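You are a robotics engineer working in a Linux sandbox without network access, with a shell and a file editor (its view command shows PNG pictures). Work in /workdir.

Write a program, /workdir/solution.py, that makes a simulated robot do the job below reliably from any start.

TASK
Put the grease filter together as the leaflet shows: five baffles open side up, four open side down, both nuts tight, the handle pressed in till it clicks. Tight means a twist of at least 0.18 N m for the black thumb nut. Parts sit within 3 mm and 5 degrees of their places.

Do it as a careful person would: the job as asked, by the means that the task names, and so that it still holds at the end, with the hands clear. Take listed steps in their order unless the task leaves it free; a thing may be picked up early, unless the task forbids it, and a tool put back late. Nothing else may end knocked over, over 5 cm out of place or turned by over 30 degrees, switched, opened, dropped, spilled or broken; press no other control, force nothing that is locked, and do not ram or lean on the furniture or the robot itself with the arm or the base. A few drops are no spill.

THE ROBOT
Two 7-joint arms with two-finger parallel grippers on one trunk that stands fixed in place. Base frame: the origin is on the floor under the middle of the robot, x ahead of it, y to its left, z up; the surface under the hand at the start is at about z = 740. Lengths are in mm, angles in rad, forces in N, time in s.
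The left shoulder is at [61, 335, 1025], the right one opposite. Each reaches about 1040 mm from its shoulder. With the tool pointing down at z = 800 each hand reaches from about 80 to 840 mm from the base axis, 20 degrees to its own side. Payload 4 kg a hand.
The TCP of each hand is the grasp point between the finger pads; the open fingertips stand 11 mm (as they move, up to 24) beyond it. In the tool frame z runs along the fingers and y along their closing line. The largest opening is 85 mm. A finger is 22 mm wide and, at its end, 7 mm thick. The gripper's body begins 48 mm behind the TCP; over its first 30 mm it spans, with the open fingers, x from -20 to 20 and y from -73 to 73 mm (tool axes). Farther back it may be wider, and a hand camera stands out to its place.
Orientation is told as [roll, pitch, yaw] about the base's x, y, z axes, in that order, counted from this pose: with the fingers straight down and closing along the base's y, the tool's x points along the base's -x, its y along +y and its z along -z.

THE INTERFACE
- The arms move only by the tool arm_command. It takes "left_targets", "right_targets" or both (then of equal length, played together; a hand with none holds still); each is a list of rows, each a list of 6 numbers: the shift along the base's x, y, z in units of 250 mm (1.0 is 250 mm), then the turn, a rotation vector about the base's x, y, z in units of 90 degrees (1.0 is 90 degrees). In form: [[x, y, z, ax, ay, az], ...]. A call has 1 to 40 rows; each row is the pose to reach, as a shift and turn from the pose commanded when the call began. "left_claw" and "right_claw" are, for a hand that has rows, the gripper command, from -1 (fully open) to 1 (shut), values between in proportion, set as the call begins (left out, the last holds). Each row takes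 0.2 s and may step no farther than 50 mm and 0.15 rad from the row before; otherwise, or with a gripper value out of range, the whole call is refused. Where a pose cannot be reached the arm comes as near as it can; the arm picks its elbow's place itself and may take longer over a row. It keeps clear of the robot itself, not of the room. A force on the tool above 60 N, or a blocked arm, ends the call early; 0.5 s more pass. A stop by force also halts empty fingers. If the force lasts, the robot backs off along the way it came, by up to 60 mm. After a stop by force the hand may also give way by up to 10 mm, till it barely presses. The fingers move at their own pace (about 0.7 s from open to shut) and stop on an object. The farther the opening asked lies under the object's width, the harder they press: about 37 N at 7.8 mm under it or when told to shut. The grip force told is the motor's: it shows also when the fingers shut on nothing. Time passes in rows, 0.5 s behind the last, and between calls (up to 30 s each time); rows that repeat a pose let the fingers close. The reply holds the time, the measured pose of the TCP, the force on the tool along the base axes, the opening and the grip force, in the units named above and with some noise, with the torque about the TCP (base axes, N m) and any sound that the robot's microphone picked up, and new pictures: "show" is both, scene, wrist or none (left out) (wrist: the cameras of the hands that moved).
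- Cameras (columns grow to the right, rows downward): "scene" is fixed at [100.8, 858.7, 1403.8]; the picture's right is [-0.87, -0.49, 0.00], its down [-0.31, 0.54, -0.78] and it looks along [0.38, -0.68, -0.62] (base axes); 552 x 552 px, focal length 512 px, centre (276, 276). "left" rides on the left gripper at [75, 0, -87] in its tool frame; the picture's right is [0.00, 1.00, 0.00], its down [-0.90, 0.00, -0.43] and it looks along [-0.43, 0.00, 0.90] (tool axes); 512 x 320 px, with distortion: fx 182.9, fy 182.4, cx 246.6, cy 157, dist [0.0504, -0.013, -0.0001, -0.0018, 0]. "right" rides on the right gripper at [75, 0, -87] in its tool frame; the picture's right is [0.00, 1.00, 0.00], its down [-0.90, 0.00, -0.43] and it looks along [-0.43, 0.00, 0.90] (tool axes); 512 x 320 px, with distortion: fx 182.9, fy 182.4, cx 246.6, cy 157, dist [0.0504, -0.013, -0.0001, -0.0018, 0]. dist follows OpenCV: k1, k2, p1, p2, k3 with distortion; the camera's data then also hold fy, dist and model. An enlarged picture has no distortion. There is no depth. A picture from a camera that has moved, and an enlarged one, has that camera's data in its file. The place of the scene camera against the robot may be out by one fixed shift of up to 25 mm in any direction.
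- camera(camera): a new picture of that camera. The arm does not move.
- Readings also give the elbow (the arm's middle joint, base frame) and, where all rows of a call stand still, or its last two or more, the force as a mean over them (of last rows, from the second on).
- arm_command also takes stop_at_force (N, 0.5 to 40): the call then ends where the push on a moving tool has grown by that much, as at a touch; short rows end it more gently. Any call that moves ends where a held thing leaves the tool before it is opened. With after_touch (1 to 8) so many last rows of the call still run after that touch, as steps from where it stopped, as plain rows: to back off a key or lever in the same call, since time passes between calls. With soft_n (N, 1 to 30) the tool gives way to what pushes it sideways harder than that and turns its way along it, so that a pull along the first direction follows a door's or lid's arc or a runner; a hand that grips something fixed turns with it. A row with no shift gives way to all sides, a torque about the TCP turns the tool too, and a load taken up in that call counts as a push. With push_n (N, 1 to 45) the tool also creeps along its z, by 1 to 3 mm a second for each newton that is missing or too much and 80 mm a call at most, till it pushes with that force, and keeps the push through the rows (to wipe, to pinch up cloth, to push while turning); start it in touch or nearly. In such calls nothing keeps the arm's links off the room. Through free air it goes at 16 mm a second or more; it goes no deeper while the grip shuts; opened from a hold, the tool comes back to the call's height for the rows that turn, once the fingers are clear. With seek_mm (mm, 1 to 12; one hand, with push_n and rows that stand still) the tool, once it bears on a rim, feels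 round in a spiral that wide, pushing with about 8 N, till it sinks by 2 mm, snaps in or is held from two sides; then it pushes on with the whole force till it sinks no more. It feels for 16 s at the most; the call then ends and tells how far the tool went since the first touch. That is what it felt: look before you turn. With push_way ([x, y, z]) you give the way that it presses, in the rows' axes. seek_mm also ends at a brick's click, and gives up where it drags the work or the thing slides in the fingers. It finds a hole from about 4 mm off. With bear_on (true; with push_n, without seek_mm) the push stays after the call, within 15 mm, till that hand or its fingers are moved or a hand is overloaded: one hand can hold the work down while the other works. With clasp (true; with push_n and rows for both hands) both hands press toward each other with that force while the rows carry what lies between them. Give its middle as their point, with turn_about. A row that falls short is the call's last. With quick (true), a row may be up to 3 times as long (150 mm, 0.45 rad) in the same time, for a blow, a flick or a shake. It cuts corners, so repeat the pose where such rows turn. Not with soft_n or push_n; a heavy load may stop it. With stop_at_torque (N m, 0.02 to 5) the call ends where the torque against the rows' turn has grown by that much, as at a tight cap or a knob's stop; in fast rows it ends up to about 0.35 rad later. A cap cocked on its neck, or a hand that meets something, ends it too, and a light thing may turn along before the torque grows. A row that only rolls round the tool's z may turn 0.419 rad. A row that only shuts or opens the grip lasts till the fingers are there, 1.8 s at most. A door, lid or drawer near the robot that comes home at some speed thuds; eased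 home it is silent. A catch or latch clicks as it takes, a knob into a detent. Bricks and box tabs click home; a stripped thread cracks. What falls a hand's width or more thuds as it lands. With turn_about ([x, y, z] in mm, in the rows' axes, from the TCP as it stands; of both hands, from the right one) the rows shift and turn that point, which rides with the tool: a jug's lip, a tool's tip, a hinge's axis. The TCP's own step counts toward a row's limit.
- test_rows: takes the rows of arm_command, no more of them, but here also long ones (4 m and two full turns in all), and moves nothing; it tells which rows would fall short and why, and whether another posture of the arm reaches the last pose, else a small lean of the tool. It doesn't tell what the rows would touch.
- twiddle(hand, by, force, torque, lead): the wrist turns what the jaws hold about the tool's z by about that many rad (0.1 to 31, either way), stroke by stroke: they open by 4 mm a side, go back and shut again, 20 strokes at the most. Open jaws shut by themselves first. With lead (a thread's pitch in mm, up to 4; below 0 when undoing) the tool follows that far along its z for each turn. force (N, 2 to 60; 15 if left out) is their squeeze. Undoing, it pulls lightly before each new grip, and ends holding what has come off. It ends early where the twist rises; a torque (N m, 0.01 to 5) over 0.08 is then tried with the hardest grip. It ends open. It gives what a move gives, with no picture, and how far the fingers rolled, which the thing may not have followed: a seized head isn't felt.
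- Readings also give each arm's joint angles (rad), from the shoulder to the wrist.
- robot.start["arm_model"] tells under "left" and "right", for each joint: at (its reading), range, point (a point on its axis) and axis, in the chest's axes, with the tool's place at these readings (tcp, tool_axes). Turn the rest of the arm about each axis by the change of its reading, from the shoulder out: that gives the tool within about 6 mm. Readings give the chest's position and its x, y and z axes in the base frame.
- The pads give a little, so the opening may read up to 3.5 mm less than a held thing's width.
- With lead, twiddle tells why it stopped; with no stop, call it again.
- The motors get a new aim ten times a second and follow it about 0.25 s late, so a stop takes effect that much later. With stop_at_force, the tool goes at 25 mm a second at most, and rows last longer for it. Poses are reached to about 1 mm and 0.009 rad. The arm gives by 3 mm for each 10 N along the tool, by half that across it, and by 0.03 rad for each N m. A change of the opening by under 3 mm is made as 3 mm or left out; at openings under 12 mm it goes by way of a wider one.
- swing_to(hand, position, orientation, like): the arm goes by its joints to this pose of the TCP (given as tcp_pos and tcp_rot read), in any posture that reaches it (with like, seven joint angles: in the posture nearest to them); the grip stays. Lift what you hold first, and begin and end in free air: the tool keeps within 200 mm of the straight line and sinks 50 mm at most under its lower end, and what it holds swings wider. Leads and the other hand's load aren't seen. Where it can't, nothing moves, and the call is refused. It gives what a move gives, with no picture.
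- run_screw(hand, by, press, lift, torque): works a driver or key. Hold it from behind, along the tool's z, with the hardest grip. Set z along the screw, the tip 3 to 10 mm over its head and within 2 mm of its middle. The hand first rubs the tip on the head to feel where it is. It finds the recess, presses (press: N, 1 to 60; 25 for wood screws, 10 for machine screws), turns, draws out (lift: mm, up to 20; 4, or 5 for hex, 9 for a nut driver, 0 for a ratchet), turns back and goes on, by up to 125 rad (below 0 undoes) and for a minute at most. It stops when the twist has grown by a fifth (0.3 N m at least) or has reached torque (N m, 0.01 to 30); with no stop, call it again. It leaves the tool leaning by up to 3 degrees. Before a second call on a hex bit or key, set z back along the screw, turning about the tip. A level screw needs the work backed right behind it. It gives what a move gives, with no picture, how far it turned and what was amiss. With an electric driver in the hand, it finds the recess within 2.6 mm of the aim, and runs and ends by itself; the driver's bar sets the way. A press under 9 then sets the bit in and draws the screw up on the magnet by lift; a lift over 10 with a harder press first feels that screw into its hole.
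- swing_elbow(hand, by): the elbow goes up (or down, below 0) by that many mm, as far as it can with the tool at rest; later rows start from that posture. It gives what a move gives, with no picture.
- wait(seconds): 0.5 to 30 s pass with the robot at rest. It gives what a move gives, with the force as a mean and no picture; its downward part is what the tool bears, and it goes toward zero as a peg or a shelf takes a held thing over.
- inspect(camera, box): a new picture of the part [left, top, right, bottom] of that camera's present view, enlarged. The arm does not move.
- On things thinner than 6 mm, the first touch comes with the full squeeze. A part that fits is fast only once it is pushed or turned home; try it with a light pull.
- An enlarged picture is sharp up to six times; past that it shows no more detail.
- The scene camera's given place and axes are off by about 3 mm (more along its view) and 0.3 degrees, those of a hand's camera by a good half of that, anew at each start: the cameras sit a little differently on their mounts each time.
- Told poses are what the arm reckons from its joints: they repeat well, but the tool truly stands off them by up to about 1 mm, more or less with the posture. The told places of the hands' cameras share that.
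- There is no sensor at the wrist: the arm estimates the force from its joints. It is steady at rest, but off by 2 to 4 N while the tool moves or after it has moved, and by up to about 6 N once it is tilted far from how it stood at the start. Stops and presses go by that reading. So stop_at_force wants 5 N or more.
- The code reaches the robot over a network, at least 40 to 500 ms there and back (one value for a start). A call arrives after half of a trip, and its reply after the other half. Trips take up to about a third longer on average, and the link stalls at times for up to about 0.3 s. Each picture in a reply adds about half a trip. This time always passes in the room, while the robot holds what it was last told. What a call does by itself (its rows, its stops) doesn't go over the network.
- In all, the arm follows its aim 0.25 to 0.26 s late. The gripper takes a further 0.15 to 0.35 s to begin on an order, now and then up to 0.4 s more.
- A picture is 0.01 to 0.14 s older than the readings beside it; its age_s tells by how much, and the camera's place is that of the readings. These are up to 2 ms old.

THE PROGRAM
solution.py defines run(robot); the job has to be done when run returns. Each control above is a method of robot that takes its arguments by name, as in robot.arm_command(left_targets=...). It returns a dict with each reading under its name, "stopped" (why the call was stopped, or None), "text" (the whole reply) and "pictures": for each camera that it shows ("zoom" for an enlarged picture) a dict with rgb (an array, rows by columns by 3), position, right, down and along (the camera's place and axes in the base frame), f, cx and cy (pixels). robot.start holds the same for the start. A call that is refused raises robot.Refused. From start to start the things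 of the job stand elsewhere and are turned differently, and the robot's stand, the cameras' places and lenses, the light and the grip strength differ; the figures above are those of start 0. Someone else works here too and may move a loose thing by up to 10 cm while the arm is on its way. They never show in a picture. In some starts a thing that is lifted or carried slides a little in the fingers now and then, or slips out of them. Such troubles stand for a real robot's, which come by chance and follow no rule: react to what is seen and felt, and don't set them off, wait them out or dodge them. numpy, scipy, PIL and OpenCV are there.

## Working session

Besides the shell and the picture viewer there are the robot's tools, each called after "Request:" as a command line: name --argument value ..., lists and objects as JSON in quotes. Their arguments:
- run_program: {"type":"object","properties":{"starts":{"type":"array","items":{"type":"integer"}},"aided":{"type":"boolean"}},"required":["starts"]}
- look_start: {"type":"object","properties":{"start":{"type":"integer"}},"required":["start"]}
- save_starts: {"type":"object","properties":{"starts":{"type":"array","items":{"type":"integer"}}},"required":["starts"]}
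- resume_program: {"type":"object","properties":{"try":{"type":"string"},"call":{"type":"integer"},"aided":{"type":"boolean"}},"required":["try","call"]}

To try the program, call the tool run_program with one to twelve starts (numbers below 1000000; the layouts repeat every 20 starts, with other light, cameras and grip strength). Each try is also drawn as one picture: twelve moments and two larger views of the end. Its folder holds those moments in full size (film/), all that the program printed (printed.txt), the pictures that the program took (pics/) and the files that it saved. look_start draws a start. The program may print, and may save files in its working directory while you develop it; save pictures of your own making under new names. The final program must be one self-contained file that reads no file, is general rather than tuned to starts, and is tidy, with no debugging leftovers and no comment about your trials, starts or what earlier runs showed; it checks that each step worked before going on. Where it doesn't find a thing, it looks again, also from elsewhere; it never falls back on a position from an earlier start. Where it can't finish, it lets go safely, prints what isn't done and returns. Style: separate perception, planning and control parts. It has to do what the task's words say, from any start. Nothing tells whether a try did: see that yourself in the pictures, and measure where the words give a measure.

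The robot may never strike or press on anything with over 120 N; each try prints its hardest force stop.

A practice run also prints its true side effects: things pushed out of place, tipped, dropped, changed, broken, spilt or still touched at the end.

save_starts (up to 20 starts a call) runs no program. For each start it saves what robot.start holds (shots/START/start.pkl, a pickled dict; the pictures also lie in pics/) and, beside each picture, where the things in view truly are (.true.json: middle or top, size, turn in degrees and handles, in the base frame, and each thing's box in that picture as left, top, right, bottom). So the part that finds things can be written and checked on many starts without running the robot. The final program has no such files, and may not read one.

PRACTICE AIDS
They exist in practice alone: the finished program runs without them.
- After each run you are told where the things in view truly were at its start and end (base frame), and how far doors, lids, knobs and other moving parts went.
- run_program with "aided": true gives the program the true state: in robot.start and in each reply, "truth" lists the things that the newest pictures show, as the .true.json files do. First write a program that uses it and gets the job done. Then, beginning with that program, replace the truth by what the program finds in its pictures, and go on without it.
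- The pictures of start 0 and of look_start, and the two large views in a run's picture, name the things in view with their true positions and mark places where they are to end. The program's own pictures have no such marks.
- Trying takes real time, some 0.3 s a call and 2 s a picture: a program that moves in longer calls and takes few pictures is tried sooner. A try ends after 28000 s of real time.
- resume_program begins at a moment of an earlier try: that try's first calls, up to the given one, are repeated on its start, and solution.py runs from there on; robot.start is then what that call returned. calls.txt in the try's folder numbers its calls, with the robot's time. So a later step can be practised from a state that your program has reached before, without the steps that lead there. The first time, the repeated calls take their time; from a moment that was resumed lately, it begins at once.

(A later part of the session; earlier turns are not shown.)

View /workdir/v/a.png

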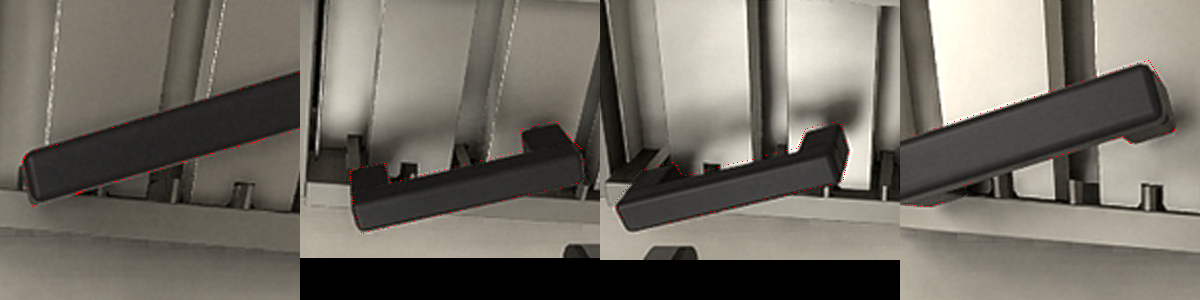

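```bash
cd /workdir && ls && wc -l src/*.py && cat src/p0_head.py src/p1_models.py
```

```text
__pycache__
dev
log.txt
pics
runs
shots
solution.py
src
src_019
start0
v
  100 src/p0_head.py
  259 src/p1_models.py
  446 src/p2_percep.py
  440 src/p3_plan.py
   99 src/p4_control.py
  400 src/p5_job.py
 1744 total
"""Assemble the grease filter: nine baffles, clamp bar, two thumb nuts and the handle.

The file has five parts: geometry and part models, perception, planning, control, and the job.
Lengths are in mm, angles in rad, forces in N. A pose is a 4 x 4 matrix in the base frame.
"""
from contextlib import suppress
from dataclasses import dataclass, field, replace
from itertools import islice, product

import cv2
import numpy as np
from scipy.ndimage import gaussian_filter1d, maximum_filter
from scipy.spatial.distance import cdist
from scipy.spatial.transform import Rotation


class Trouble(Exception):
    """A step did not work out."""


# ======================================================================================
# Geometry
# ======================================================================================

TABLE_Z = 740.0
TOOL_DOWN = np.diag([-1.0, 1.0, -1.0, 1.0])


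def shift(x=0.0, y=0.0, z=0.0):
    pose = np.eye(4)
    pose[:3, 3] = x, y, z
    return pose


def turn(x=0.0, y=0.0, z=0.0):
    """The rotation by the rotation vector (x, y, z)."""
    pose = np.eye(4)
    pose[:3, :3] = Rotation.from_rotvec([x, y, z]).as_matrix()
    return pose


def twist(step):
    """The pose for three shifts and a rotation vector."""
    return shift(*step[:3]) @ turn(*step[3:])


def inverse(pose):
    return np.linalg.inv(pose)


def apply(pose, points):
    return np.asarray(points, float) @ pose[:3, :3].T + pose[:3, 3]


def rotvec(pose):
    return Rotation.from_matrix(pose[:3, :3]).as_rotvec()


def heading(pose):
    return np.arctan2(pose[1, 0], pose[0, 0])


def flat_pose(x, y, yaw, z=TABLE_Z):
    return shift(x, y, z) @ turn(z=yaw)


def tool_pose(x, y, z, yaw, tilt=0.0):
    """A pose of the tool pointing down; a positive tilt raises the camera's side."""
    return shift(x, y, z) @ turn(z=yaw) @ turn(y=tilt) @ TOOL_DOWN


def raised(pose, by):
    return shift(z=by) @ pose


def blend(start, end, share):
    """The pose that share of the way from start to end."""
    pose = turn(*share * rotvec(end @ inverse(start))) @ start
    pose[:3, 3] = start[:3, 3] + share * (end[:3, 3] - start[:3, 3])
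    return pose


def gap(start, end):
    """The distance and the angle between two poses."""
    return np.linalg.norm(end[:3, 3] - start[:3, 3]), np.linalg.norm(rotvec(end @ inverse(start)))


def between(start, end, stride, angle):
    """Evenly spaced poses after start and up to end."""
    count = int(max(1, *np.ceil(np.divide(gap(start, end), (stride, angle)))))
    return [blend(start, end, (k + 1) / count) for k in range(count)]


def wrap(angle, period=2 * np.pi):
    return (angle + period / 2) % period - period / 2


def unit(vectors):
    return vectors / np.maximum(np.linalg.norm(vectors, axis=-1, keepdims=True), 1e-9)


# ======================================================================================
# Part models: visible edges, and boxes that hide what lies behind them
# ======================================================================================

def box(x0, x1, y0, y1, z0, z1):
    return np.sort([[x0, y0, z0], [x1, y1, z1]], axis=0).astype(float)


def box_edges(corners):
    bits = [(i, j, k) for i in (0, 1) for j in (0, 1) for k in (0, 1)]
    at = {b: corners[list(b), [0, 1, 2]] for b in bits}
    return [(at[a], at[b]) for a in bits for b in bits
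            if a < b and sum(p != q for p, q in zip(a, b)) == 1]


def chain(*points):
    return list(zip(points[:-1], points[1:]))


def ring(x, y, z, radius, sides=16):
    angles = np.linspace(0, 2 * np.pi, sides + 1)
    return chain(*[(x + radius * np.cos(a), y + radius * np.sin(a), z) for a in angles])


def disc_boxes(x, y, z0, z1, radius):
    """Boxes that fill most of an upright cylinder."""
    return [box(x - radius * np.cos(a), x + radius * np.cos(a),
                y - radius * np.sin(a), y + radius * np.sin(a), z0, z1)
            for a in np.linspace(0.15, np.pi / 2 - 0.15, 7)]


class Shape:
    """A part's model, with its origin under its middle and its length along x.

    Its edge points fall into four groups, two sides and two ends; the sides may be thinned out.
    It looks the same after a turn by its period. Rounded edges may show off their lines by `rounding`.
    """

    def __init__(self, name, lines, boxes, spacing=2.0, thinning=1, period=np.pi, tone=None, rounding=0.1):
        self.name, self.spacing, self.thinning = name, spacing, thinning
        self.period, self.tone, self.rounding = period, tone, rounding
        self.kind, self.laid = self, np.eye(4)
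        self.lines, self.boxes = np.array(lines, float), np.array(boxes, float)
        self.bounds = np.array([self.boxes[:, 0].min(0), self.boxes[:, 1].max(0)])
        points, tangents = [np.zeros((0, 3))], [np.zeros((0, 3))]
        for a, b in self.lines:
            count = max(1, round(np.linalg.norm(b - a) / spacing))
            points.append(a + np.outer((np.arange(count) + 0.5) / count, b - a))
            tangents.append(np.tile(unit(b - a), (count, 1)))
        points, tangents = np.vstack(points), np.vstack(tangents)
        side = (np.abs(tangents[:, 0]) > 0.999) & (np.abs(points[:, 1]) > 0.55 * self.bounds[1, 1])
        keep = ~side | (np.arange(len(side)) % thinning == 0)
        self.points, self.tangents = points[keep], tangents[keep]
        self.groups = np.where(side, points[:, 1] > 0, 2 + (points[:, 0] > 0))[keep]

    def lying(self, name, pose, period=None):
        """The same kind of part, laid by a shift and quarter turns."""
        shape = Shape(name, apply(pose, self.lines), np.sort(apply(pose, self.boxes), axis=1),
                      self.spacing, self.thinning, period or self.period, self.tone, self.rounding)
        shape.kind, shape.laid = self, pose
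        return shape

    def top_edges(self):
        """The points and tangents of the level edges that show from above."""
        shown = ((np.abs(self.tangents[:, 2]) < 0.1) & (self.points[:, 2] > 0.5)
                 & ~self.hides(self.points, np.array([0, 0, 1e5])))
        return self.points[shown], self.tangents[shown]

    def underside(self):
        """A grid of points on its lowest faces."""
        low, high = self.bounds[:, :2] + [[0.5], [-0.5]]
        grid = np.array(list(product(np.linspace(low[0], high[0], int((high[0] - low[0]) / 5) + 2),
                                     np.linspace(low[1], high[1], 4))))[:, None]
        covered = ((grid >= self.boxes[:, 0, :2]) & (grid <= self.boxes[:, 1, :2])).all(2)
        return np.column_stack([grid[:, 0], np.where(covered, self.boxes[:, 0, 2], np.inf).min(1)])[covered.any(1)]

    def hides(self, points, eye):
        """Which of the points it hides from the eye; all are given in its own axes."""
        way = eye - points
        way[np.abs(way) < 1e-9] = 1e-9
        near = (self.boxes[:, 0] + 0.25 - points[:, None]) / way[:, None]
        far = (self.boxes[:, 1] - 0.25 - points[:, None]) / way[:, None]
        enter, leave = np.minimum(near, far).max(2), np.maximum(near, far).min(2)
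        return ((enter < leave) & (leave > 0) & (enter < 1)).any(1)


RIB_PITCH, LEDGE_TOP, POST_TOP, SIDE_TOP, WALL_TOP = 25.0, 3.0, 27.4, 30.1, 37.7
STUD_X, STUD_TOP = 127.0, 56.0
PEG_X, PEG_LENGTH = 36.0, 9.0
BAFFLE_END, BAR_HEIGHT, BLOCK_HEIGHT, NUT_HEIGHT = 95.0, 12.0, 14.0, 15.0


def frame_shape():
    lines, boxes = [], []
    for s in (1, -1):
        walls = [box(-119.8, 119.8, s * 96.2, s * 107.7, 0, WALL_TOP),
                 box(s * 120.2, s * 133.7, -107.8, 107.8, 0, SIDE_TOP)]
        posts = [box(k * RIB_PITCH - 4.8, k * RIB_PITCH + 4.8, s * 76.3, s * 88.6,
                     LEDGE_TOP, POST_TOP) for k in (-3, -1, 1, 3)]
        for solid in walls + posts:
            lines += [(a, b) for a, b in box_edges(solid) if max(a[2], b[2]) > LEDGE_TOP]
        lines += [((-120, s * 76.1, LEDGE_TOP), (120, s * 76.1, LEDGE_TOP)),
                  ((-133.7, s * 107.9, 0), (133.7, s * 107.9, 0)),
                  ((s * 133.7, -107.8, 0), (s * 133.7, 107.8, 0)),
                  ((s * 120.1, -76.1, 0), (s * 120.1, 76.1, 0))]
        boxes += walls + posts + [box(s * STUD_X - 3, s * STUD_X + 3, -3, 3, SIDE_TOP, STUD_TOP)]
        for x in np.arange(-4, 5) * RIB_PITCH:
            boxes.append(box(x - 2.3, x + 2.3, s * 89, s * 96.2, 0, 32))
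            lines += [((x + dx, s * 89, WALL_TOP), (x + dx, s * 96.2, WALL_TOP)) for dx in (-0.6, 0.6)]
    return Shape("frame", lines, boxes, spacing=4.0)


def baffle_shape():
    """A baffle with its open side up."""
    end = BAFFLE_END
    lines, boxes = [], [box(-87.5, 87.5, -18, 18, 0, 1.2)]
    for s in (1, -1):
        boxes += [box(-end, end, s * 16.9, s * 18, 0, 18), box(-end, end, s * 3.8, s * 18, 0, 1.2)]
        lines += [((-end, s * y, z), (end, s * y, z)) for y, z in ((17.6, 18), (17.85, 0), (16.95, 1.2))]
        for z in (0, 1.2):
            lines.append(((s * 87.5, -3.7, z), (s * 87.5, 3.7, z)))
            for t in (1, -1):
                lines += [((s * end, t * 17, z), (s * end, t * 5.2, z)),
                          ((s * 93.5, t * 3.7, z), (s * 87.5, t * 3.7, z))]
        lines += [((s * end, t * 17.3, 1.2), (s * end, t * 17.3, 18)) for t in (1, -1)]
    return Shape("baffle, open side up", lines, boxes, thinning=3)


def slab_shape(name, length, width, height, holes, hole_radius, tone=None):
    x, y, r = length / 2 - 0.1, width / 2 - 0.1, 3.0
    lines = [line for hole in holes for line in ring(hole, 0, height, hole_radius, 12)]
    for z in (0, height):
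        for s in (1, -1):
            lines += [((r - x, s * y, z), (x - r, s * y, z)), ((s * x, r - y, z), (s * x, y - r, z))]
    return Shape(name, lines, [box(-x, x, -y, y, 0, height)], thinning=3, tone=tone, rounding=0.2)


def nut_shape():
    """The knurled head of a nut, on its narrow boss."""
    under, top = 4.8, NUT_HEIGHT - 0.3
    boxes = disc_boxes(0, 0, under, top, 13.8) + [box(-5, 5, -5, 5, 0, under)]
    return Shape("nut", ring(0, 0, top, 14, 32) + ring(0, 0, under, 13.9, 32), boxes,
                 spacing=0.9, period=0, tone="black", rounding=0.3)


def handle_shape():
    """The upright handle; its origin lies between the soles of its legs."""
    outer, inner, side, sole, under, top = 43.2, 28.6, 6.7, 0.6, 19.2, 29.4
    boxes, lines = [box(-outer, outer, -side, side, under, top)], []
    outline = [(-outer, sole), (-outer, top), (outer, top), (outer, sole), (inner, sole), (inner, under),
               (-inner, under), (-inner, sole), (-outer, sole)]
    for s in (1, -1):
        lines += chain(*[(x, s * side, z) for x, z in outline])
        lines += [((s * PEG_X + dx, 0, -6.5), (s * PEG_X + dx, 0, -1)) for dx in (-3.45, 3.45)]
        boxes += [box(s * inner, s * outer, -side, side, sole, top),
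                  box(s * PEG_X - 2.5, s * PEG_X + 2.5, -2, 2, -PEG_LENGTH, sole)]
    lines += [((x, 1 - side, z), (x, side - 1, z)) for x, z in outline[:-1]]
    return Shape("handle, upright", lines, boxes, tone="black", rounding=0.4)


FRAME = frame_shape()
BLOCK = slab_shape("handle block", 104, 32, BLOCK_HEIGHT, (-PEG_X, PEG_X), 4.3, tone="tan")
BAFFLE_UP = baffle_shape()
BAFFLE_DOWN = BAFFLE_UP.lying("baffle, open side down", shift(z=18) @ turn(x=np.pi))
BAFFLE_SIDE = BAFFLE_UP.lying("baffle, on its side", shift(y=9, z=18) @ turn(x=np.pi / 2), 2 * np.pi)
BAR = slab_shape("clamp bar", 272, 22, BAR_HEIGHT, (-STUD_X, -PEG_X, PEG_X, STUD_X), 3.55)
BAR_SIDE = BAR.lying("clamp bar, on its side", shift(y=6, z=11) @ turn(x=np.pi / 2))
NUT = nut_shape()
NUT_OVER = NUT.lying("nut, upside down", shift(z=NUT_HEIGHT) @ turn(x=np.pi))
HANDLE = handle_shape()
HANDLE_SIDE = HANDLE.lying("handle, on its side", shift(y=11, z=7) @ turn(x=np.pi / 2), 2 * np.pi)
HANDLE_IN_BLOCK = HANDLE.lying("handle, in its block", shift(z=BLOCK_HEIGHT))
HANDLE_ON_PEGS = HANDLE.lying("handle, on its pegs", shift(z=PEG_LENGTH))
HANDLE_OVER = HANDLE.lying("handle, upside down", shift(z=30) @ turn(x=np.pi))

ATTITUDES = {BAFFLE_UP: (BAFFLE_UP, BAFFLE_DOWN, BAFFLE_SIDE), BAR: (BAR, BAR_SIDE), NUT: (NUT, NUT_OVER),
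             HANDLE: (HANDLE_SIDE, HANDLE_IN_BLOCK, HANDLE_ON_PEGS, HANDLE_OVER), BLOCK: (BLOCK,)}
USUAL = (BAFFLE_UP, BAFFLE_DOWN, BAR, NUT, HANDLE_SIDE, HANDLE_IN_BLOCK, BLOCK)


def tip_reach(opening):
    """How far the fingertips stand beyond the TCP."""
    return np.interp(opening, [14, 28, 36, 46, 65, 85], [24.5, 24.0, 23.3, 21.9, 18.0, 11.0])


def gripper_shape(opening):
    """The gripper in the tool's axes, a little oversize."""
    tip, half = tip_reach(opening), opening / 2
    boxes = [box(-21, 21, -48, 48, -110, -48), box(-40, 40, -48, 48, -110, -80)]
    for s in (1, -1):
        boxes += [box(-13, 13, s * (half - 1), s * (half + 14), tip - 45, tip + 1.5),
                  box(-15, 15, s * (half - 1), s * (half + 30), tip - 60, tip - 24),
                  box(-21, 21, s * min(half - 1, 14), s * (half + 42), -70, tip - 46),
                  box(-21, 21, s * 14, s * 85, -90, tip - 58)]
    return Shape("gripper", [], boxes)


def gripper_points(opening):
    """Points on the outside of the fingers, the gripper, the camera and the wrist, in the tool's axes."""
    tip, half = tip_reach(opening), opening / 2
    profile = [(half, tip), (half, tip - 12), (half, tip - 24), (half + 7.5, tip), (half + 7.5, tip - 7),
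               (half + 7.5, tip - 14), (half + 13, tip - 19), (half + 19, tip - 28), (half + 25, tip - 38),
               (half + 31, tip - 47), (half / 2 + 52, tip - 70), (73, -70), (73, -85)]
    points = [(x, s * y, z) for y, z in profile for s in (1, -1) for x in (-11, -4, 4, 11)]
    points += [(x, y, -48) for x in (-20, 0, 20) for y in (-25, 0, 25)]
    points += [(radius * np.cos(a), radius * np.sin(a), z) for a in np.arange(12) * np.pi / 6
               for radius, z in ((38, -75), (42, -110), (48, -150), (48, -200))]
    points += list(product((55, 78, 100), (-28, 0, 28), (-78, -120)))
    return np.array(points, float)


def pads_shape():
    """The outline of the fully open finger pads, as the hand camera sees it, in the tool's axes."""
    lines = []
    for s in (1, -1):
        lines += [((-10.7, s * 42.65, -18), (-10.7, s * 42.65, 3)), ((11, s * 49.5, -4), (11, s * 49.5, 5)),
                  ((-6, s * 42.65, 10.8), (6, s * 42.65, 10.8)), ((10.1, s * 43.7, 9), (10.1, s * 48, 9))]
    return Shape("pads", lines, [box(-1, 1, -1, 1, -60, -59)], spacing=0.7)


@dataclass(eq=False)
class Thing:
    """A part at a pose, with how well the pictures bear that out (0 to 1)."""
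    shape: Shape
    pose: np.ndarray
    support: float = 1.0

    @property
    def at(self):
        return self.pose[:3, 3]

    @property
    def on_table(self):
        return abs(self.at[2] - TABLE_Z) < 2 and self.pose[2, 2] > 0.999

    def hides(self, points, eye):
        local = inverse(self.pose)
        return self.shape.hides(apply(local, points), apply(local, eye))

    @property
    def corners(self):
        return apply(self.pose, list(product(*self.shape.bounds.T)))

    def outline(self, margin=0.0):
        """The corners of its footprint on the table."""
        middle, size, angle = cv2.minAreaRect(self.corners[:, :2].astype(np.float32))
        return cv2.boxPoints((middle, (size[0] + 2 * margin, size[1] + 2 * margin), angle))

    def distance(self, points):
        """How far the nearest of the points is from it, or from what lies under it."""
        local = apply(inverse(self.pose), points)[:, None]
        outside = np.maximum(self.shape.boxes[:, 0] - local, local - self.shape.boxes[:, 1])
        outside[..., 2] = local[..., 2] - self.shape.boxes[:, 1, 2]
        return float(np.linalg.norm(np.maximum(outside, 0), axis=2).min())

    def overlaps(self, other, margin=0.0):
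        return cv2.intersectConvexConvex(self.outline(margin), other.outline())[0] > 0
```

```bash
cd /workdir && cat src/p2_percep.py
```

```text
# ======================================================================================
# Perception
# ======================================================================================

PROFILE_STEP = 0.5                      # px between samples across an edge
SAMPLE_STEPS = np.vstack([np.zeros(6), np.random.default_rng(0).uniform(-1, 1, (1500, 6))])


def sample(image, pixels, outside=0.0):
    """The image's values at (..., 2) pixel places."""
    flat = (pixels.reshape(len(pixels), -1, 2) - 0.5).astype(np.float32)
    values = cv2.remap(image, flat[..., 0], flat[..., 1], cv2.INTER_LINEAR, borderValue=outside)
    return values.reshape(pixels.shape[:-1] + image.shape[2:])


def camera_pose(picture):
    pose = shift(*picture["position"])
    axes = np.column_stack([picture["right"], picture["down"], picture["along"]])
    pose[:3, :3] = Rotation.from_matrix(axes).as_matrix()
    return pose


class View:
    """An enlarged picture of a hand camera, with the tool's pose and the camera's mount."""

    def __init__(self, picture, tool, mount, opening=None):
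        self.picture, self.rgb = picture, np.asarray(picture["rgb"], np.float32)
        self.grey = self.rgb.mean(2)
        self.f, self.centre = picture["f"], np.array([picture["cx"], picture["cy"]])
        self.tool, self.mount = tool, mount
        self.blockers = [] if opening is None else [Thing(gripper_shape(opening), tool)]
        smooth = cv2.GaussianBlur(self.grey, (0, 0), 1.0)
        self.slope = np.dstack(np.gradient(smooth)[::-1])
        self.faint = max(0.9, 2.5 * np.percentile(np.linalg.norm(self.slope, axis=2), 35))

    @property
    def eye(self):
        return (self.tool @ self.mount)[:3, 3]

    def project(self, points):
        local = apply(inverse(self.tool @ self.mount), points)
        return self.f * local[..., :2] / np.maximum(local[..., 2:], 1.0) + self.centre

    def frames(self, pixels, margin=3):
        size = self.grey.shape[::-1]
        return ((pixels > margin) & (pixels < np.subtract(size, margin))).all(-1)


class Trace:
    """The edge strength (0 to 1) across each visible edge point of a thing, in one view.

    A black edge in front of something black does not count as visible.
    """

    def __init__(self, view, thing, blockers, slack):
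        shape, pose = thing.shape, thing.pose
        points = apply(pose, shape.points)
        seen = np.flatnonzero(view.frames(view.project(points)))
        for blocker in (*view.blockers, thing, *blockers):
            merges = blocker.shape.tone == shape.tone == "black"
            seen = seen[~blocker.hides(view.eye + (points[seen] - view.eye) * (5 if merges else 1), view.eye)]
        self.count = len(seen)
        if not self.count:
            return
        self.local, self.groups = shape.points[seen], shape.groups[seen]
        self.pixels = view.project(points[seen])
        along = unit(view.project(apply(pose, self.local + 0.1 * shape.tangents[seen])) - self.pixels)
        self.normals = along[:, ::-1] * [-1, 1]
        self.jacobian = np.column_stack([
            self.across(view.project(apply(pose @ twist(step), self.local))) / 1e-3
            for step in 1e-3 * np.eye(6)])
        scale = view.f / np.linalg.norm(points[seen] - view.eye, axis=1).mean()
        self.tolerance = np.hypot(0.9, shape.rounding * scale)
        self.span = float(np.percentile(np.abs(self.jacobian) @ slack, 90))
        half = int((min(self.span, 70) + 6 * self.tolerance) / PROFILE_STEP)
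        self.offsets = np.arange(-half, half + 1) * PROFILE_STEP
        grid = (self.pixels[:, None, None] + self.normals[:, None, None] * self.offsets[:, None, None]
                + along[:, None, None] * np.linspace(-2, 2, 5)[:, None])
        grid = np.clip(grid, 0.5, np.subtract(view.grey.shape[::-1], 0.5))
        profile = sample(view.grey, grid).mean(2)
        sigma = 0.9 / PROFILE_STEP
        step = gaussian_filter1d(profile, sigma, order=1)
        step -= gaussian_filter1d(step, 3 * sigma)
        ridge = 0.8 * sigma * gaussian_filter1d(profile, sigma, order=2, truncate=6)
        self.energy = np.hypot(step, ridge) / PROFILE_STEP / view.faint
        self.strength = self.energy / (self.energy + 1.5)

    def across(self, pixels):
        return ((pixels - self.pixels) * self.normals).sum(1)

    def scores(self, steps):
        """The summed edge strength under the model after each of these small steps."""
        smooth = gaussian_filter1d(self.strength, max(0.3, 0.08 * self.span) / PROFILE_STEP)
        index = np.rint(steps @ self.jacobian.T / PROFILE_STEP).astype(int) + len(self.offsets) // 2
        return smooth[np.arange(self.count), np.clip(index, 0, len(self.offsets) - 1)].sum(1)

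    def nearest_edges(self, within):
        """Each point's distance to the edge next to it (px), within so many tolerances, and its strength."""
        energy, rows = self.energy, np.arange(self.count)
        peaks = np.zeros(energy.shape, bool)
        peaks[:, 1:-1] = (energy[:, 1:-1] >= energy[:, :-2]) & (energy[:, 1:-1] > energy[:, 2:])
        liking = peaks * self.strength * np.exp(-0.5 * (self.offsets / (within * self.tolerance)) ** 2)
        best = np.clip(liking.argmax(1), 1, len(self.offsets) - 2)
        before, at, after = (energy[rows, best + k] for k in (-1, 0, 1))
        fine = np.clip(0.5 * (after - before) / np.maximum(2 * at - before - after, 1e-6), -1, 1)
        return self.offsets[best] + fine * PROFILE_STEP, self.strength[rows, best] * peaks[rows, best]


def traces_of(thing, views, blockers, slack):
    traces = [Trace(view, thing, blockers, slack) for view in views]
    return [trace for trace in traces if trace.count >= 8]


def edge_support(thing, views, blockers=()):
    """How well a thing's edges lie on edges of the pictures; each side and end that shows must."""
    sums, counts = np.zeros(4), np.zeros(4)
    for trace in traces_of(thing, views, blockers, np.zeros(6)):
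        distance, strength = trace.nearest_edges(1.1)
        hits = np.clip(2 * strength, 0, 1) ** 2 * np.exp(-0.5 * (distance / trace.tolerance) ** 2)
        sums += np.bincount(trace.groups, hits, 4)
        counts += np.bincount(trace.groups, minlength=4)
    shown = counts >= 8
    return float(np.prod(sums[shown] / counts[shown]) ** (1 / shown.sum())) if counts.sum() >= 32 else 0.0


def fit(thing, views, slack, blockers=()):
    """The thing at the pose, within its slack (in its own axes), that suits the views best."""
    slack, start = np.asarray(slack, float), thing.pose
    thing, moved = Thing(thing.shape, start.copy(), 0.0), np.zeros(6)
    for spread in (1.0, 0.4, 0.15):
        traces = traces_of(thing, views, blockers, slack * spread)
        if not traces:
            return thing
        steps = SAMPLE_STEPS * spread * (slack > 0)
        scores = sum(trace.scores(steps * slack) for trace in traces)
        moved += steps[np.argmax(scores * (1 - 0.02 * ((moved + steps) ** 2).sum(1)))]
        thing.pose = start @ twist(moved * slack)
    for within in (1.7, 1.3, 1.1, 1.1):
        normal, right = 5 * np.eye(6), -2 * moved
        for trace in traces_of(thing, views, blockers, np.zeros(6)):
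            distance, strength = trace.nearest_edges(within)
            weight = strength ** 2 / (1 + (distance / (0.6 * within * trace.tolerance)) ** 2) ** 2
            jacobian = trace.jacobian * slack
            normal += jacobian.T @ (jacobian * weight[:, None])
            right += jacobian.T @ (distance * weight)
        moved += np.linalg.solve(normal, right)
        thing.pose = start @ twist(moved * slack)
    thing.support = edge_support(thing, views, blockers)
    return thing


def true_mount(views):
    """Where the camera sits on the tool, from its views of the open fingers over changing ground."""
    brightest = np.max([cv2.GaussianBlur(view.rgb, (0, 0), 0.8) for view in views], axis=0)
    silhouette = np.minimum(brightest, 0.6 * np.percentile(brightest, 75))
    view = View({**views[0].picture, "rgb": silhouette}, np.eye(4), views[0].mount)
    view.faint = 3.0
    fits = [fit(Thing(pads_shape(), shift(z=z)), [view], [5, 5, 4, 0, 0, 0]) for z in (-6, 0, 6)]
    pads = fit(max(fits, key=lambda thing: thing.support), [view], [1, 1, 1, 0, 0, 0])
    return inverse(pads.pose) @ view.mount if pads.support > 0.6 else view.mount


def on_table(reach, angle):
    """The slack of a thing that lies flat."""
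    return np.array([reach, reach, 0, 0, 0, angle])


class TableMap:
    """The views laid flat on level planes over a stretch of the table."""

    CELL = 2.0

    def __init__(self, views, low, high):
        self.views, self.low = views, np.asarray(low, float)
        axes = [np.arange(a, b, self.CELL) for a, b in zip(low, high)]
        self.grid = np.dstack(np.meshgrid(*axes))
        self.layers = {}

    def laid_flat(self, height):
        """For each view: the pixel over each cell at that height, and its weight."""
        points = np.dstack([self.grid, np.full(self.grid.shape[:2], TABLE_Z + height)])
        for view in self.views:
            pixels = view.project(points)
            steepness = -unit(points - view.eye)[..., 2]
            yield view, pixels, (view.frames(pixels) * steepness ** 4).astype(np.float32)

    def edge_layers(self, height):
        """Edge strength at that height, as cosine and sine of twice the edge's normal angle."""
        if height not in self.layers:
            total, weights = 0, 0.05
            for view, pixels, weight in self.laid_flat(height):
                slope = sample(view.slope, pixels) / view.faint
                gx, gy = ((slope * np.gradient(pixels, axis=axis)).sum(2) for axis in (1, 0))
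                size = np.linalg.norm(slope, axis=2)
                double = (gx + 1j * gy) ** 2 / (gx ** 2 + gy ** 2 + 1e-9)
                total, weights = total + weight * double * size / (size + 2), weights + weight
            self.layers[height] = [(part / weights).astype(np.float32) for part in (total.real, total.imag)]
        return self.layers[height]

    def tone_layer(self, tone, height):
        """How black, tan or blue each cell looks at that height."""
        if (tone, height) not in self.layers:
            total, weights = 0, 0.02
            for view, pixels, weight in self.laid_flat(height):
                total, weights = total + weight * sample(toned(view, tone), pixels), weights + weight
            self.layers[tone, height] = (total / weights).astype(np.float32)
        return self.layers[tone, height]

    def scores(self, shape, yaw):
        """How well the shape, seen from above and turned by yaw, matches at each cell."""
        half = int((np.abs(shape.bounds[:, :2]).max() * 1.35 + 10) / self.CELL)
        size = (2 * half + 1,) * 2
        if shape.tone:
            cells = np.dstack(np.meshgrid(*[np.arange(-half, half + 1) * self.CELL] * 2))
            points = apply(turn(z=-yaw), np.dstack([cells, np.zeros(size)]))[..., None, :2]
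            inside = ((points > shape.boxes[:, 0, :2]) & (points < shape.boxes[:, 1, :2])).all(3).any(2)
            near, wide = (cv2.dilate(inside.astype(np.uint8), np.ones((k, k))) > 0 for k in (3, 9))
            rim = wide & ~near
            kernel = (inside / inside.sum() - rim / rim.sum()).astype(np.float32)
            _, top = max(shape.boxes, key=lambda solid: np.prod(solid[1, :2] - solid[0, :2]))
            layer = self.tone_layer(shape.tone, round(top[2] - 3))
            return cv2.filter2D(layer, -1, kernel, borderType=cv2.BORDER_CONSTANT)
        points, tangents = (apply(turn(z=yaw), p) for p in shape.top_edges())
        double = -(tangents[:, 0] + 1j * tangents[:, 1]) ** 2
        heights, total = np.rint(points[:, 2] / 3).astype(int) * 3, 0
        cells = np.rint(points[:, :2] / self.CELL).astype(int) + half
        for height in np.unique(heights):
            here = heights == height
            for layer, part in zip(self.edge_layers(height), (double.real, double.imag)):
                kernel = np.zeros(size, np.float32)
                np.add.at(kernel, (cells[here, 1], cells[here, 0]), part[here] / len(points))
                total = total + cv2.filter2D(layer, -1, kernel, borderType=cv2.BORDER_CONSTANT)
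        return total

    def candidates(self, shape, count):
        """The places where the shape matches best, as things that are still to be fitted."""
        stride = 3.0 / np.abs(shape.bounds[:, :2]).max()
        yaws = np.arange(0, max(shape.period, stride / 2), stride)
        best = np.full(self.grid.shape[:2], -np.inf, np.float32)
        best_yaw = np.zeros(best.shape)
        for yaw in yaws:
            scores = self.scores(shape, yaw)
            best_yaw[scores > best] = yaw
            best = np.maximum(best, scores)
        rows, columns = np.nonzero((best == maximum_filter(best, 9)) & (best > 0.05))
        order = np.argsort(-best[rows, columns])[:count]
        return [Thing(shape, flat_pose(*self.grid[r, c], best_yaw[r, c]), float(best[r, c]))
                for r, c in zip(rows[order], columns[order])]

    def front_edge(self, before):
        """The x of the table's front edge, the longest straight edge before that x."""
        xs = self.grid[0, :, 0]
        lengths = self.edge_layers(0)[0].mean(0) * (xs < before)
        return xs[lengths.argmax()]

    def patches(self, tone, height):
        """Blocks of that height over the large patches of a tone."""
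        mask = cv2.morphologyEx((self.tone_layer(tone, 0) > 0.5).astype(np.uint8), cv2.MORPH_OPEN, np.ones((9, 9)))
        for contour in cv2.findContours(mask, cv2.RETR_EXTERNAL, cv2.CHAIN_APPROX_SIMPLE)[0]:
            x, y, width, depth = np.array(cv2.boundingRect(contour)) * self.CELL
            solid = box(-width / 2, width / 2, -depth / 2, depth / 2, 0, height)
            yield Thing(Shape("obstacle", [], [solid]), flat_pose(*self.low + (x + width / 2, y + depth / 2), 0))


def toned(view, tone):
    """How black, tan or blue (0 to 1) each pixel is, against the colour of the table."""
    bright = view.grey > np.percentile(view.grey, 55)
    relative = view.rgb / np.median(view.rgb[bright], axis=0)
    if tone == "black":
        return np.clip((0.6 - relative.max(2)) / 0.16, 0, 1).astype(np.float32)
    red, green, blue = np.moveaxis(relative, 2, 0)
    if tone == "blue":
        return np.clip(((blue - red) / (blue + 0.1) - 0.25) / 0.15, 0, 1).astype(np.float32)
    yellow = (np.minimum(red, 1.1 * green) - blue) / (red + 0.1)
    return (np.clip((yellow - 0.1) / 0.1, 0, 1) * (red > 0.5)).astype(np.float32)


def find_frame(table, last, parts):
    """The frame, first where it was seen last with those parts in it, and then anywhere on the map."""
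    slack = on_table(6, 0.04)
    frame = last and fit(last, table.views, slack, parts)
    if not frame or frame.support < 0.5:
        frame = max((fit(thing, table.views, slack) for thing in table.candidates(FRAME, 3)),
                    key=lambda thing: thing.support, default=None)
    if not frame or frame.support < 0.35:
        raise Trouble("the frame is not to be seen")
    if last and abs(wrap(heading(frame.pose) - heading(last.pose))) > np.pi / 2:
        frame.pose = frame.pose @ turn(z=np.pi)
    return frame


def slack_of(shape, reach, flat=True):
    """The slack of a part whose points may be off by that much."""
    length, width = np.abs(shape.bounds[:, :2]).max(0)
    slack = on_table(reach, reach / length if shape.period else 0)
    return slack if flat else slack + [0, 0, reach, min(reach / width, 0.35), reach / length, 0]


def credible(thing):
    return thing.support > (0.62 if thing.shape.tone else 0.46)


def merit(thing):
    return thing.support - 0.05 * (thing.shape not in USUAL)


def fit_lying(thing, views, reach, blockers):
    """A loose part near that pose, in whichever attitude that looks alike from above."""
    alike = [shape for shape in ATTITUDES[thing.shape.kind] if np.allclose(shape.bounds[:, :2], thing.shape.bounds[:, :2])]
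    fits = [fit(Thing(shape, thing.pose), views, slack_of(shape, reach, thing.on_table), blockers) for shape in alike]
    return max(fits, key=lambda seen: merit(seen) + 0.03 * (seen.shape is thing.shape))


def table_candidates(table, bench, shapes, others):
    """The likeliest places for those shapes on the table, clear of the others."""
    front, back = table.front_edge(bench.middle[0] - 140), bench.middle[0] + 280
    things = [thing for shape in shapes for thing in table.candidates(shape, 120)
              if front < thing.at[0] < back and np.hypot(thing.at[0] - 61, abs(thing.at[1]) - 335) < 780]
    for thing in sorted(things, key=lambda thing: -thing.support):
        if not (bench.refutes(thing) or any(thing.overlaps(other, -3) for other in others)):
            yield thing


def find_loose(table, bench, wanted):
    """The parts that lie on the table in their usual attitudes; `wanted` gives the number of each kind."""
    fitted = []
    for kind, count in wanted.items():
        shapes, taken = [shape for shape in ATTITUDES[kind] if count and shape in USUAL], [bench.frame]
        for candidate in islice(table_candidates(table, bench, shapes, taken), 8 if kind.tone else 50):
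            fitted.append(fit_lying(candidate, table.views, 5, [bench.frame]))
            if kind.tone:
                fitted[-1].support = 0.47 * (fitted[-1].support + candidate.support)
            if fitted[-1].support > (0.75 if kind.tone else 0.6):
                taken.append(fitted[-1])
            if len(taken) > count:
                break
    found = []
    for thing in sorted(fitted, key=lambda thing: -thing.support):
        if (credible(thing) and not any(thing.overlaps(other, -3) for other in found)
                and sum(other.shape.kind is thing.shape.kind for other in found) < wanted[thing.shape.kind]):
            found.append(thing)
    return found + [Thing(BLOCK, thing.pose) for thing in found if thing.shape is HANDLE_IN_BLOCK]


def find_toppled(table, bench, kind):
    """Fits of a part that may lie on the table in an unusual attitude."""
    shapes = [shape for shape in ATTITUDES[kind] if shape not in USUAL]
    candidates = table_candidates(table, bench, shapes, [bench.frame, *bench.loose, *bench.obstacles])
    return [fit(thing, table.views, slack_of(thing.shape, 5), [bench.frame]) for thing in islice(candidates, 10)]


class Landing:
    """The ground where a part has fallen: the height of what lies there, and the edges seen above it."""

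    LAYER = 3

    def __init__(self, views, middle, things):
        self.table = TableMap(views, middle - 300, middle + 300)
        self.edges = np.array([self.table.edge_layers(height) for height in range(0, 78, self.LAYER)])
        self.heights = np.zeros(self.edges.shape[2:], np.float32)
        tops = [apply(thing.pose, [(a[0], a[1], b[2]), (b[0], a[1], b[2]), b, (a[0], b[1], b[2])])
                for thing in things for a, b in thing.shape.boxes]
        for top in sorted(tops, key=lambda top: top[:, 2].mean()):
            cv2.fillConvexPoly(self.heights, np.column_stack(self.cells(top)[::-1]), top[:, 2].mean() - TABLE_Z)

    def cells(self, points):
        index = np.rint((points[..., :2] - self.table.low) / self.table.CELL).astype(np.int32)
        return np.moveaxis(np.clip(index, 0, min(self.heights.shape) - 1), -1, 0)[::-1]

    def rest(self, shape, places):
        """For each (x, y, yaw), the pose in which the shape lies lowest."""
        under = shape.underside()
        length, width = np.abs(under[:, :2]).max(0)
        slopes = np.array(list(product(np.linspace(-1, 1, 13) * min(0.6, 30 / length), np.linspace(-0.6, 0.6, 7))))
        planes = (slopes @ under[:, :2].T + under[:, 2] - 0.1 * np.abs(slopes).sum(1)[:, None]).astype(np.float32)
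        poses = np.tile(np.eye(4), (len(places), 1, 1))
        poses[:, :3, :3] = Rotation.from_rotvec(places[:, 2:] * [0, 0, 1]).as_matrix()
        poses[:, :2, 3] = places[:, :2]
        ground = self.heights[tuple(self.cells(under @ poses[:, :3, :3].swapaxes(1, 2) + poses[:, None, :3, 3]))]
        lifts = np.column_stack([(ground - plane).max(1) for plane in planes])
        pitch, roll = np.arctan(slopes[lifts.argmin(1)]).T
        poses[:, :3, :3] = Rotation.from_euler("ZYX", np.column_stack([places[:, 2], -pitch, roll])).as_matrix()
        poses[:, 2, 3] = TABLE_Z + lifts.min(1)
        return poses

    def scores(self, shape, poses):
        """How well the shape's edges match in each of the poses."""
        points, tangents = (vectors @ poses[:, :3, :3].swapaxes(1, 2) for vectors in shape.top_edges())
        points += poses[:, None, :3, 3]
        layers = np.clip(np.rint((points[..., 2] - TABLE_Z) / self.LAYER).astype(int), 0, len(self.edges) - 1)
        rows, columns = self.cells(points)
        double = -(tangents[..., 0] + 1j * tangents[..., 1]) ** 2
        return (self.edges[layers, 0, rows, columns] * double.real + self.edges[layers, 1, rows, columns] * double.imag).mean(1)

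    def candidates(self, shape, start, count):
        """The resting poses round the pose it fell from that match best, as things that are still to be fitted."""
        random = np.random.default_rng(0)
        places = (*start[:2, 3], heading(start)) + random.standard_t(3, (24000, 3)) * (35, 35, 0.3)
        places[::2, 2] += np.pi
        places[::3, 2] = random.uniform(0, 2 * np.pi, len(places[::3]))
        length = np.abs(shape.bounds[:, 0]).max()
        for spread in (5, 2.5, 1.2, 0):
            poses = self.rest(shape, places)
            best = np.argsort(-self.scores(shape, poses))
            _, first = np.unique(np.rint(places[best, :2] / 10), axis=0, return_index=True)
            best = best[np.sort(first)[:100]]
            steps = random.normal(size=(len(best), 60, 3)) * (0.03 * length + 1, 1, 1 / length) * spread
            steps[:, 0] = 0
            steps[..., :2] = steps[..., :2] @ poses[best, :2, :2].swapaxes(1, 2)
            places = (places[best, None] + steps).reshape(-1, 3)
        return [Thing(shape, pose) for pose in poses[best[:count]]]


def find_fallen(views, bench, step, start):
    """Fits of a part that was let go at that pose: in one of the step's seats, or however it has come to rest."""
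    things = [bench.frame, *bench.parts, *bench.loose]
    landing = Landing(views, start[:2, 3], things)
    candidates = [thing for shape in ATTITUDES[step.part.kind] for thing in landing.candidates(shape, start, 8)]
    candidates += [Thing(step.part, raised(bench.frame.pose @ seat, height))
                   for seat in step.seats for height in {0, step.free}]
    return [fit(thing, views, slack_of(thing.shape, 4, thing.on_table), things) for thing in candidates]


def find_obstacles(table, loose):
    """The tall blue carton and the rack on its tan board, which stand beside the parts."""
    blocks = [thing for thing in loose if thing.shape is BLOCK]
    return [*table.patches("blue", 180),
            *(patch for patch in table.patches("tan", 62) if not any(patch.overlaps(block) for block in blocks))]


def fit_in_hand(part, view, blockers=()):
    """A held part where it should sit between the fingers, or where it has slid to."""
    firm = fit(part, [view], [1.5, 0.8, 1.2, 0.008, 0.012, 0.008], blockers)
    slid = fit(part, [view], [1.5 if part.shape.tone else 12, 0, 10, 0, 0.2, 0], blockers)
    slid = fit(slid, [view], [1, 0.8, 1, 0.008, 0.012, 0.008], blockers)
    return slid if slid.support > firm.support + 0.08 else firm


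def held_amiss(part, view):
    """Whether a part is missing from the fingers, or is held far from where it was meant to be."""
    support = fit_in_hand(part, view).support
    offsets = np.arange(20, 0.85 * part.shape.bounds[1, 0], 20)
    others = [fit(Thing(part.shape, part.pose @ shift(x)), [view], [11, 0.8, 1.2, 0.008, 0.012, 0.008])
              for x in (*offsets, *-offsets)]
    return support < 0.35 or any(other.support > support + 0.08 and gap(other.pose, part.pose)[0] > 12 for other in others)
```

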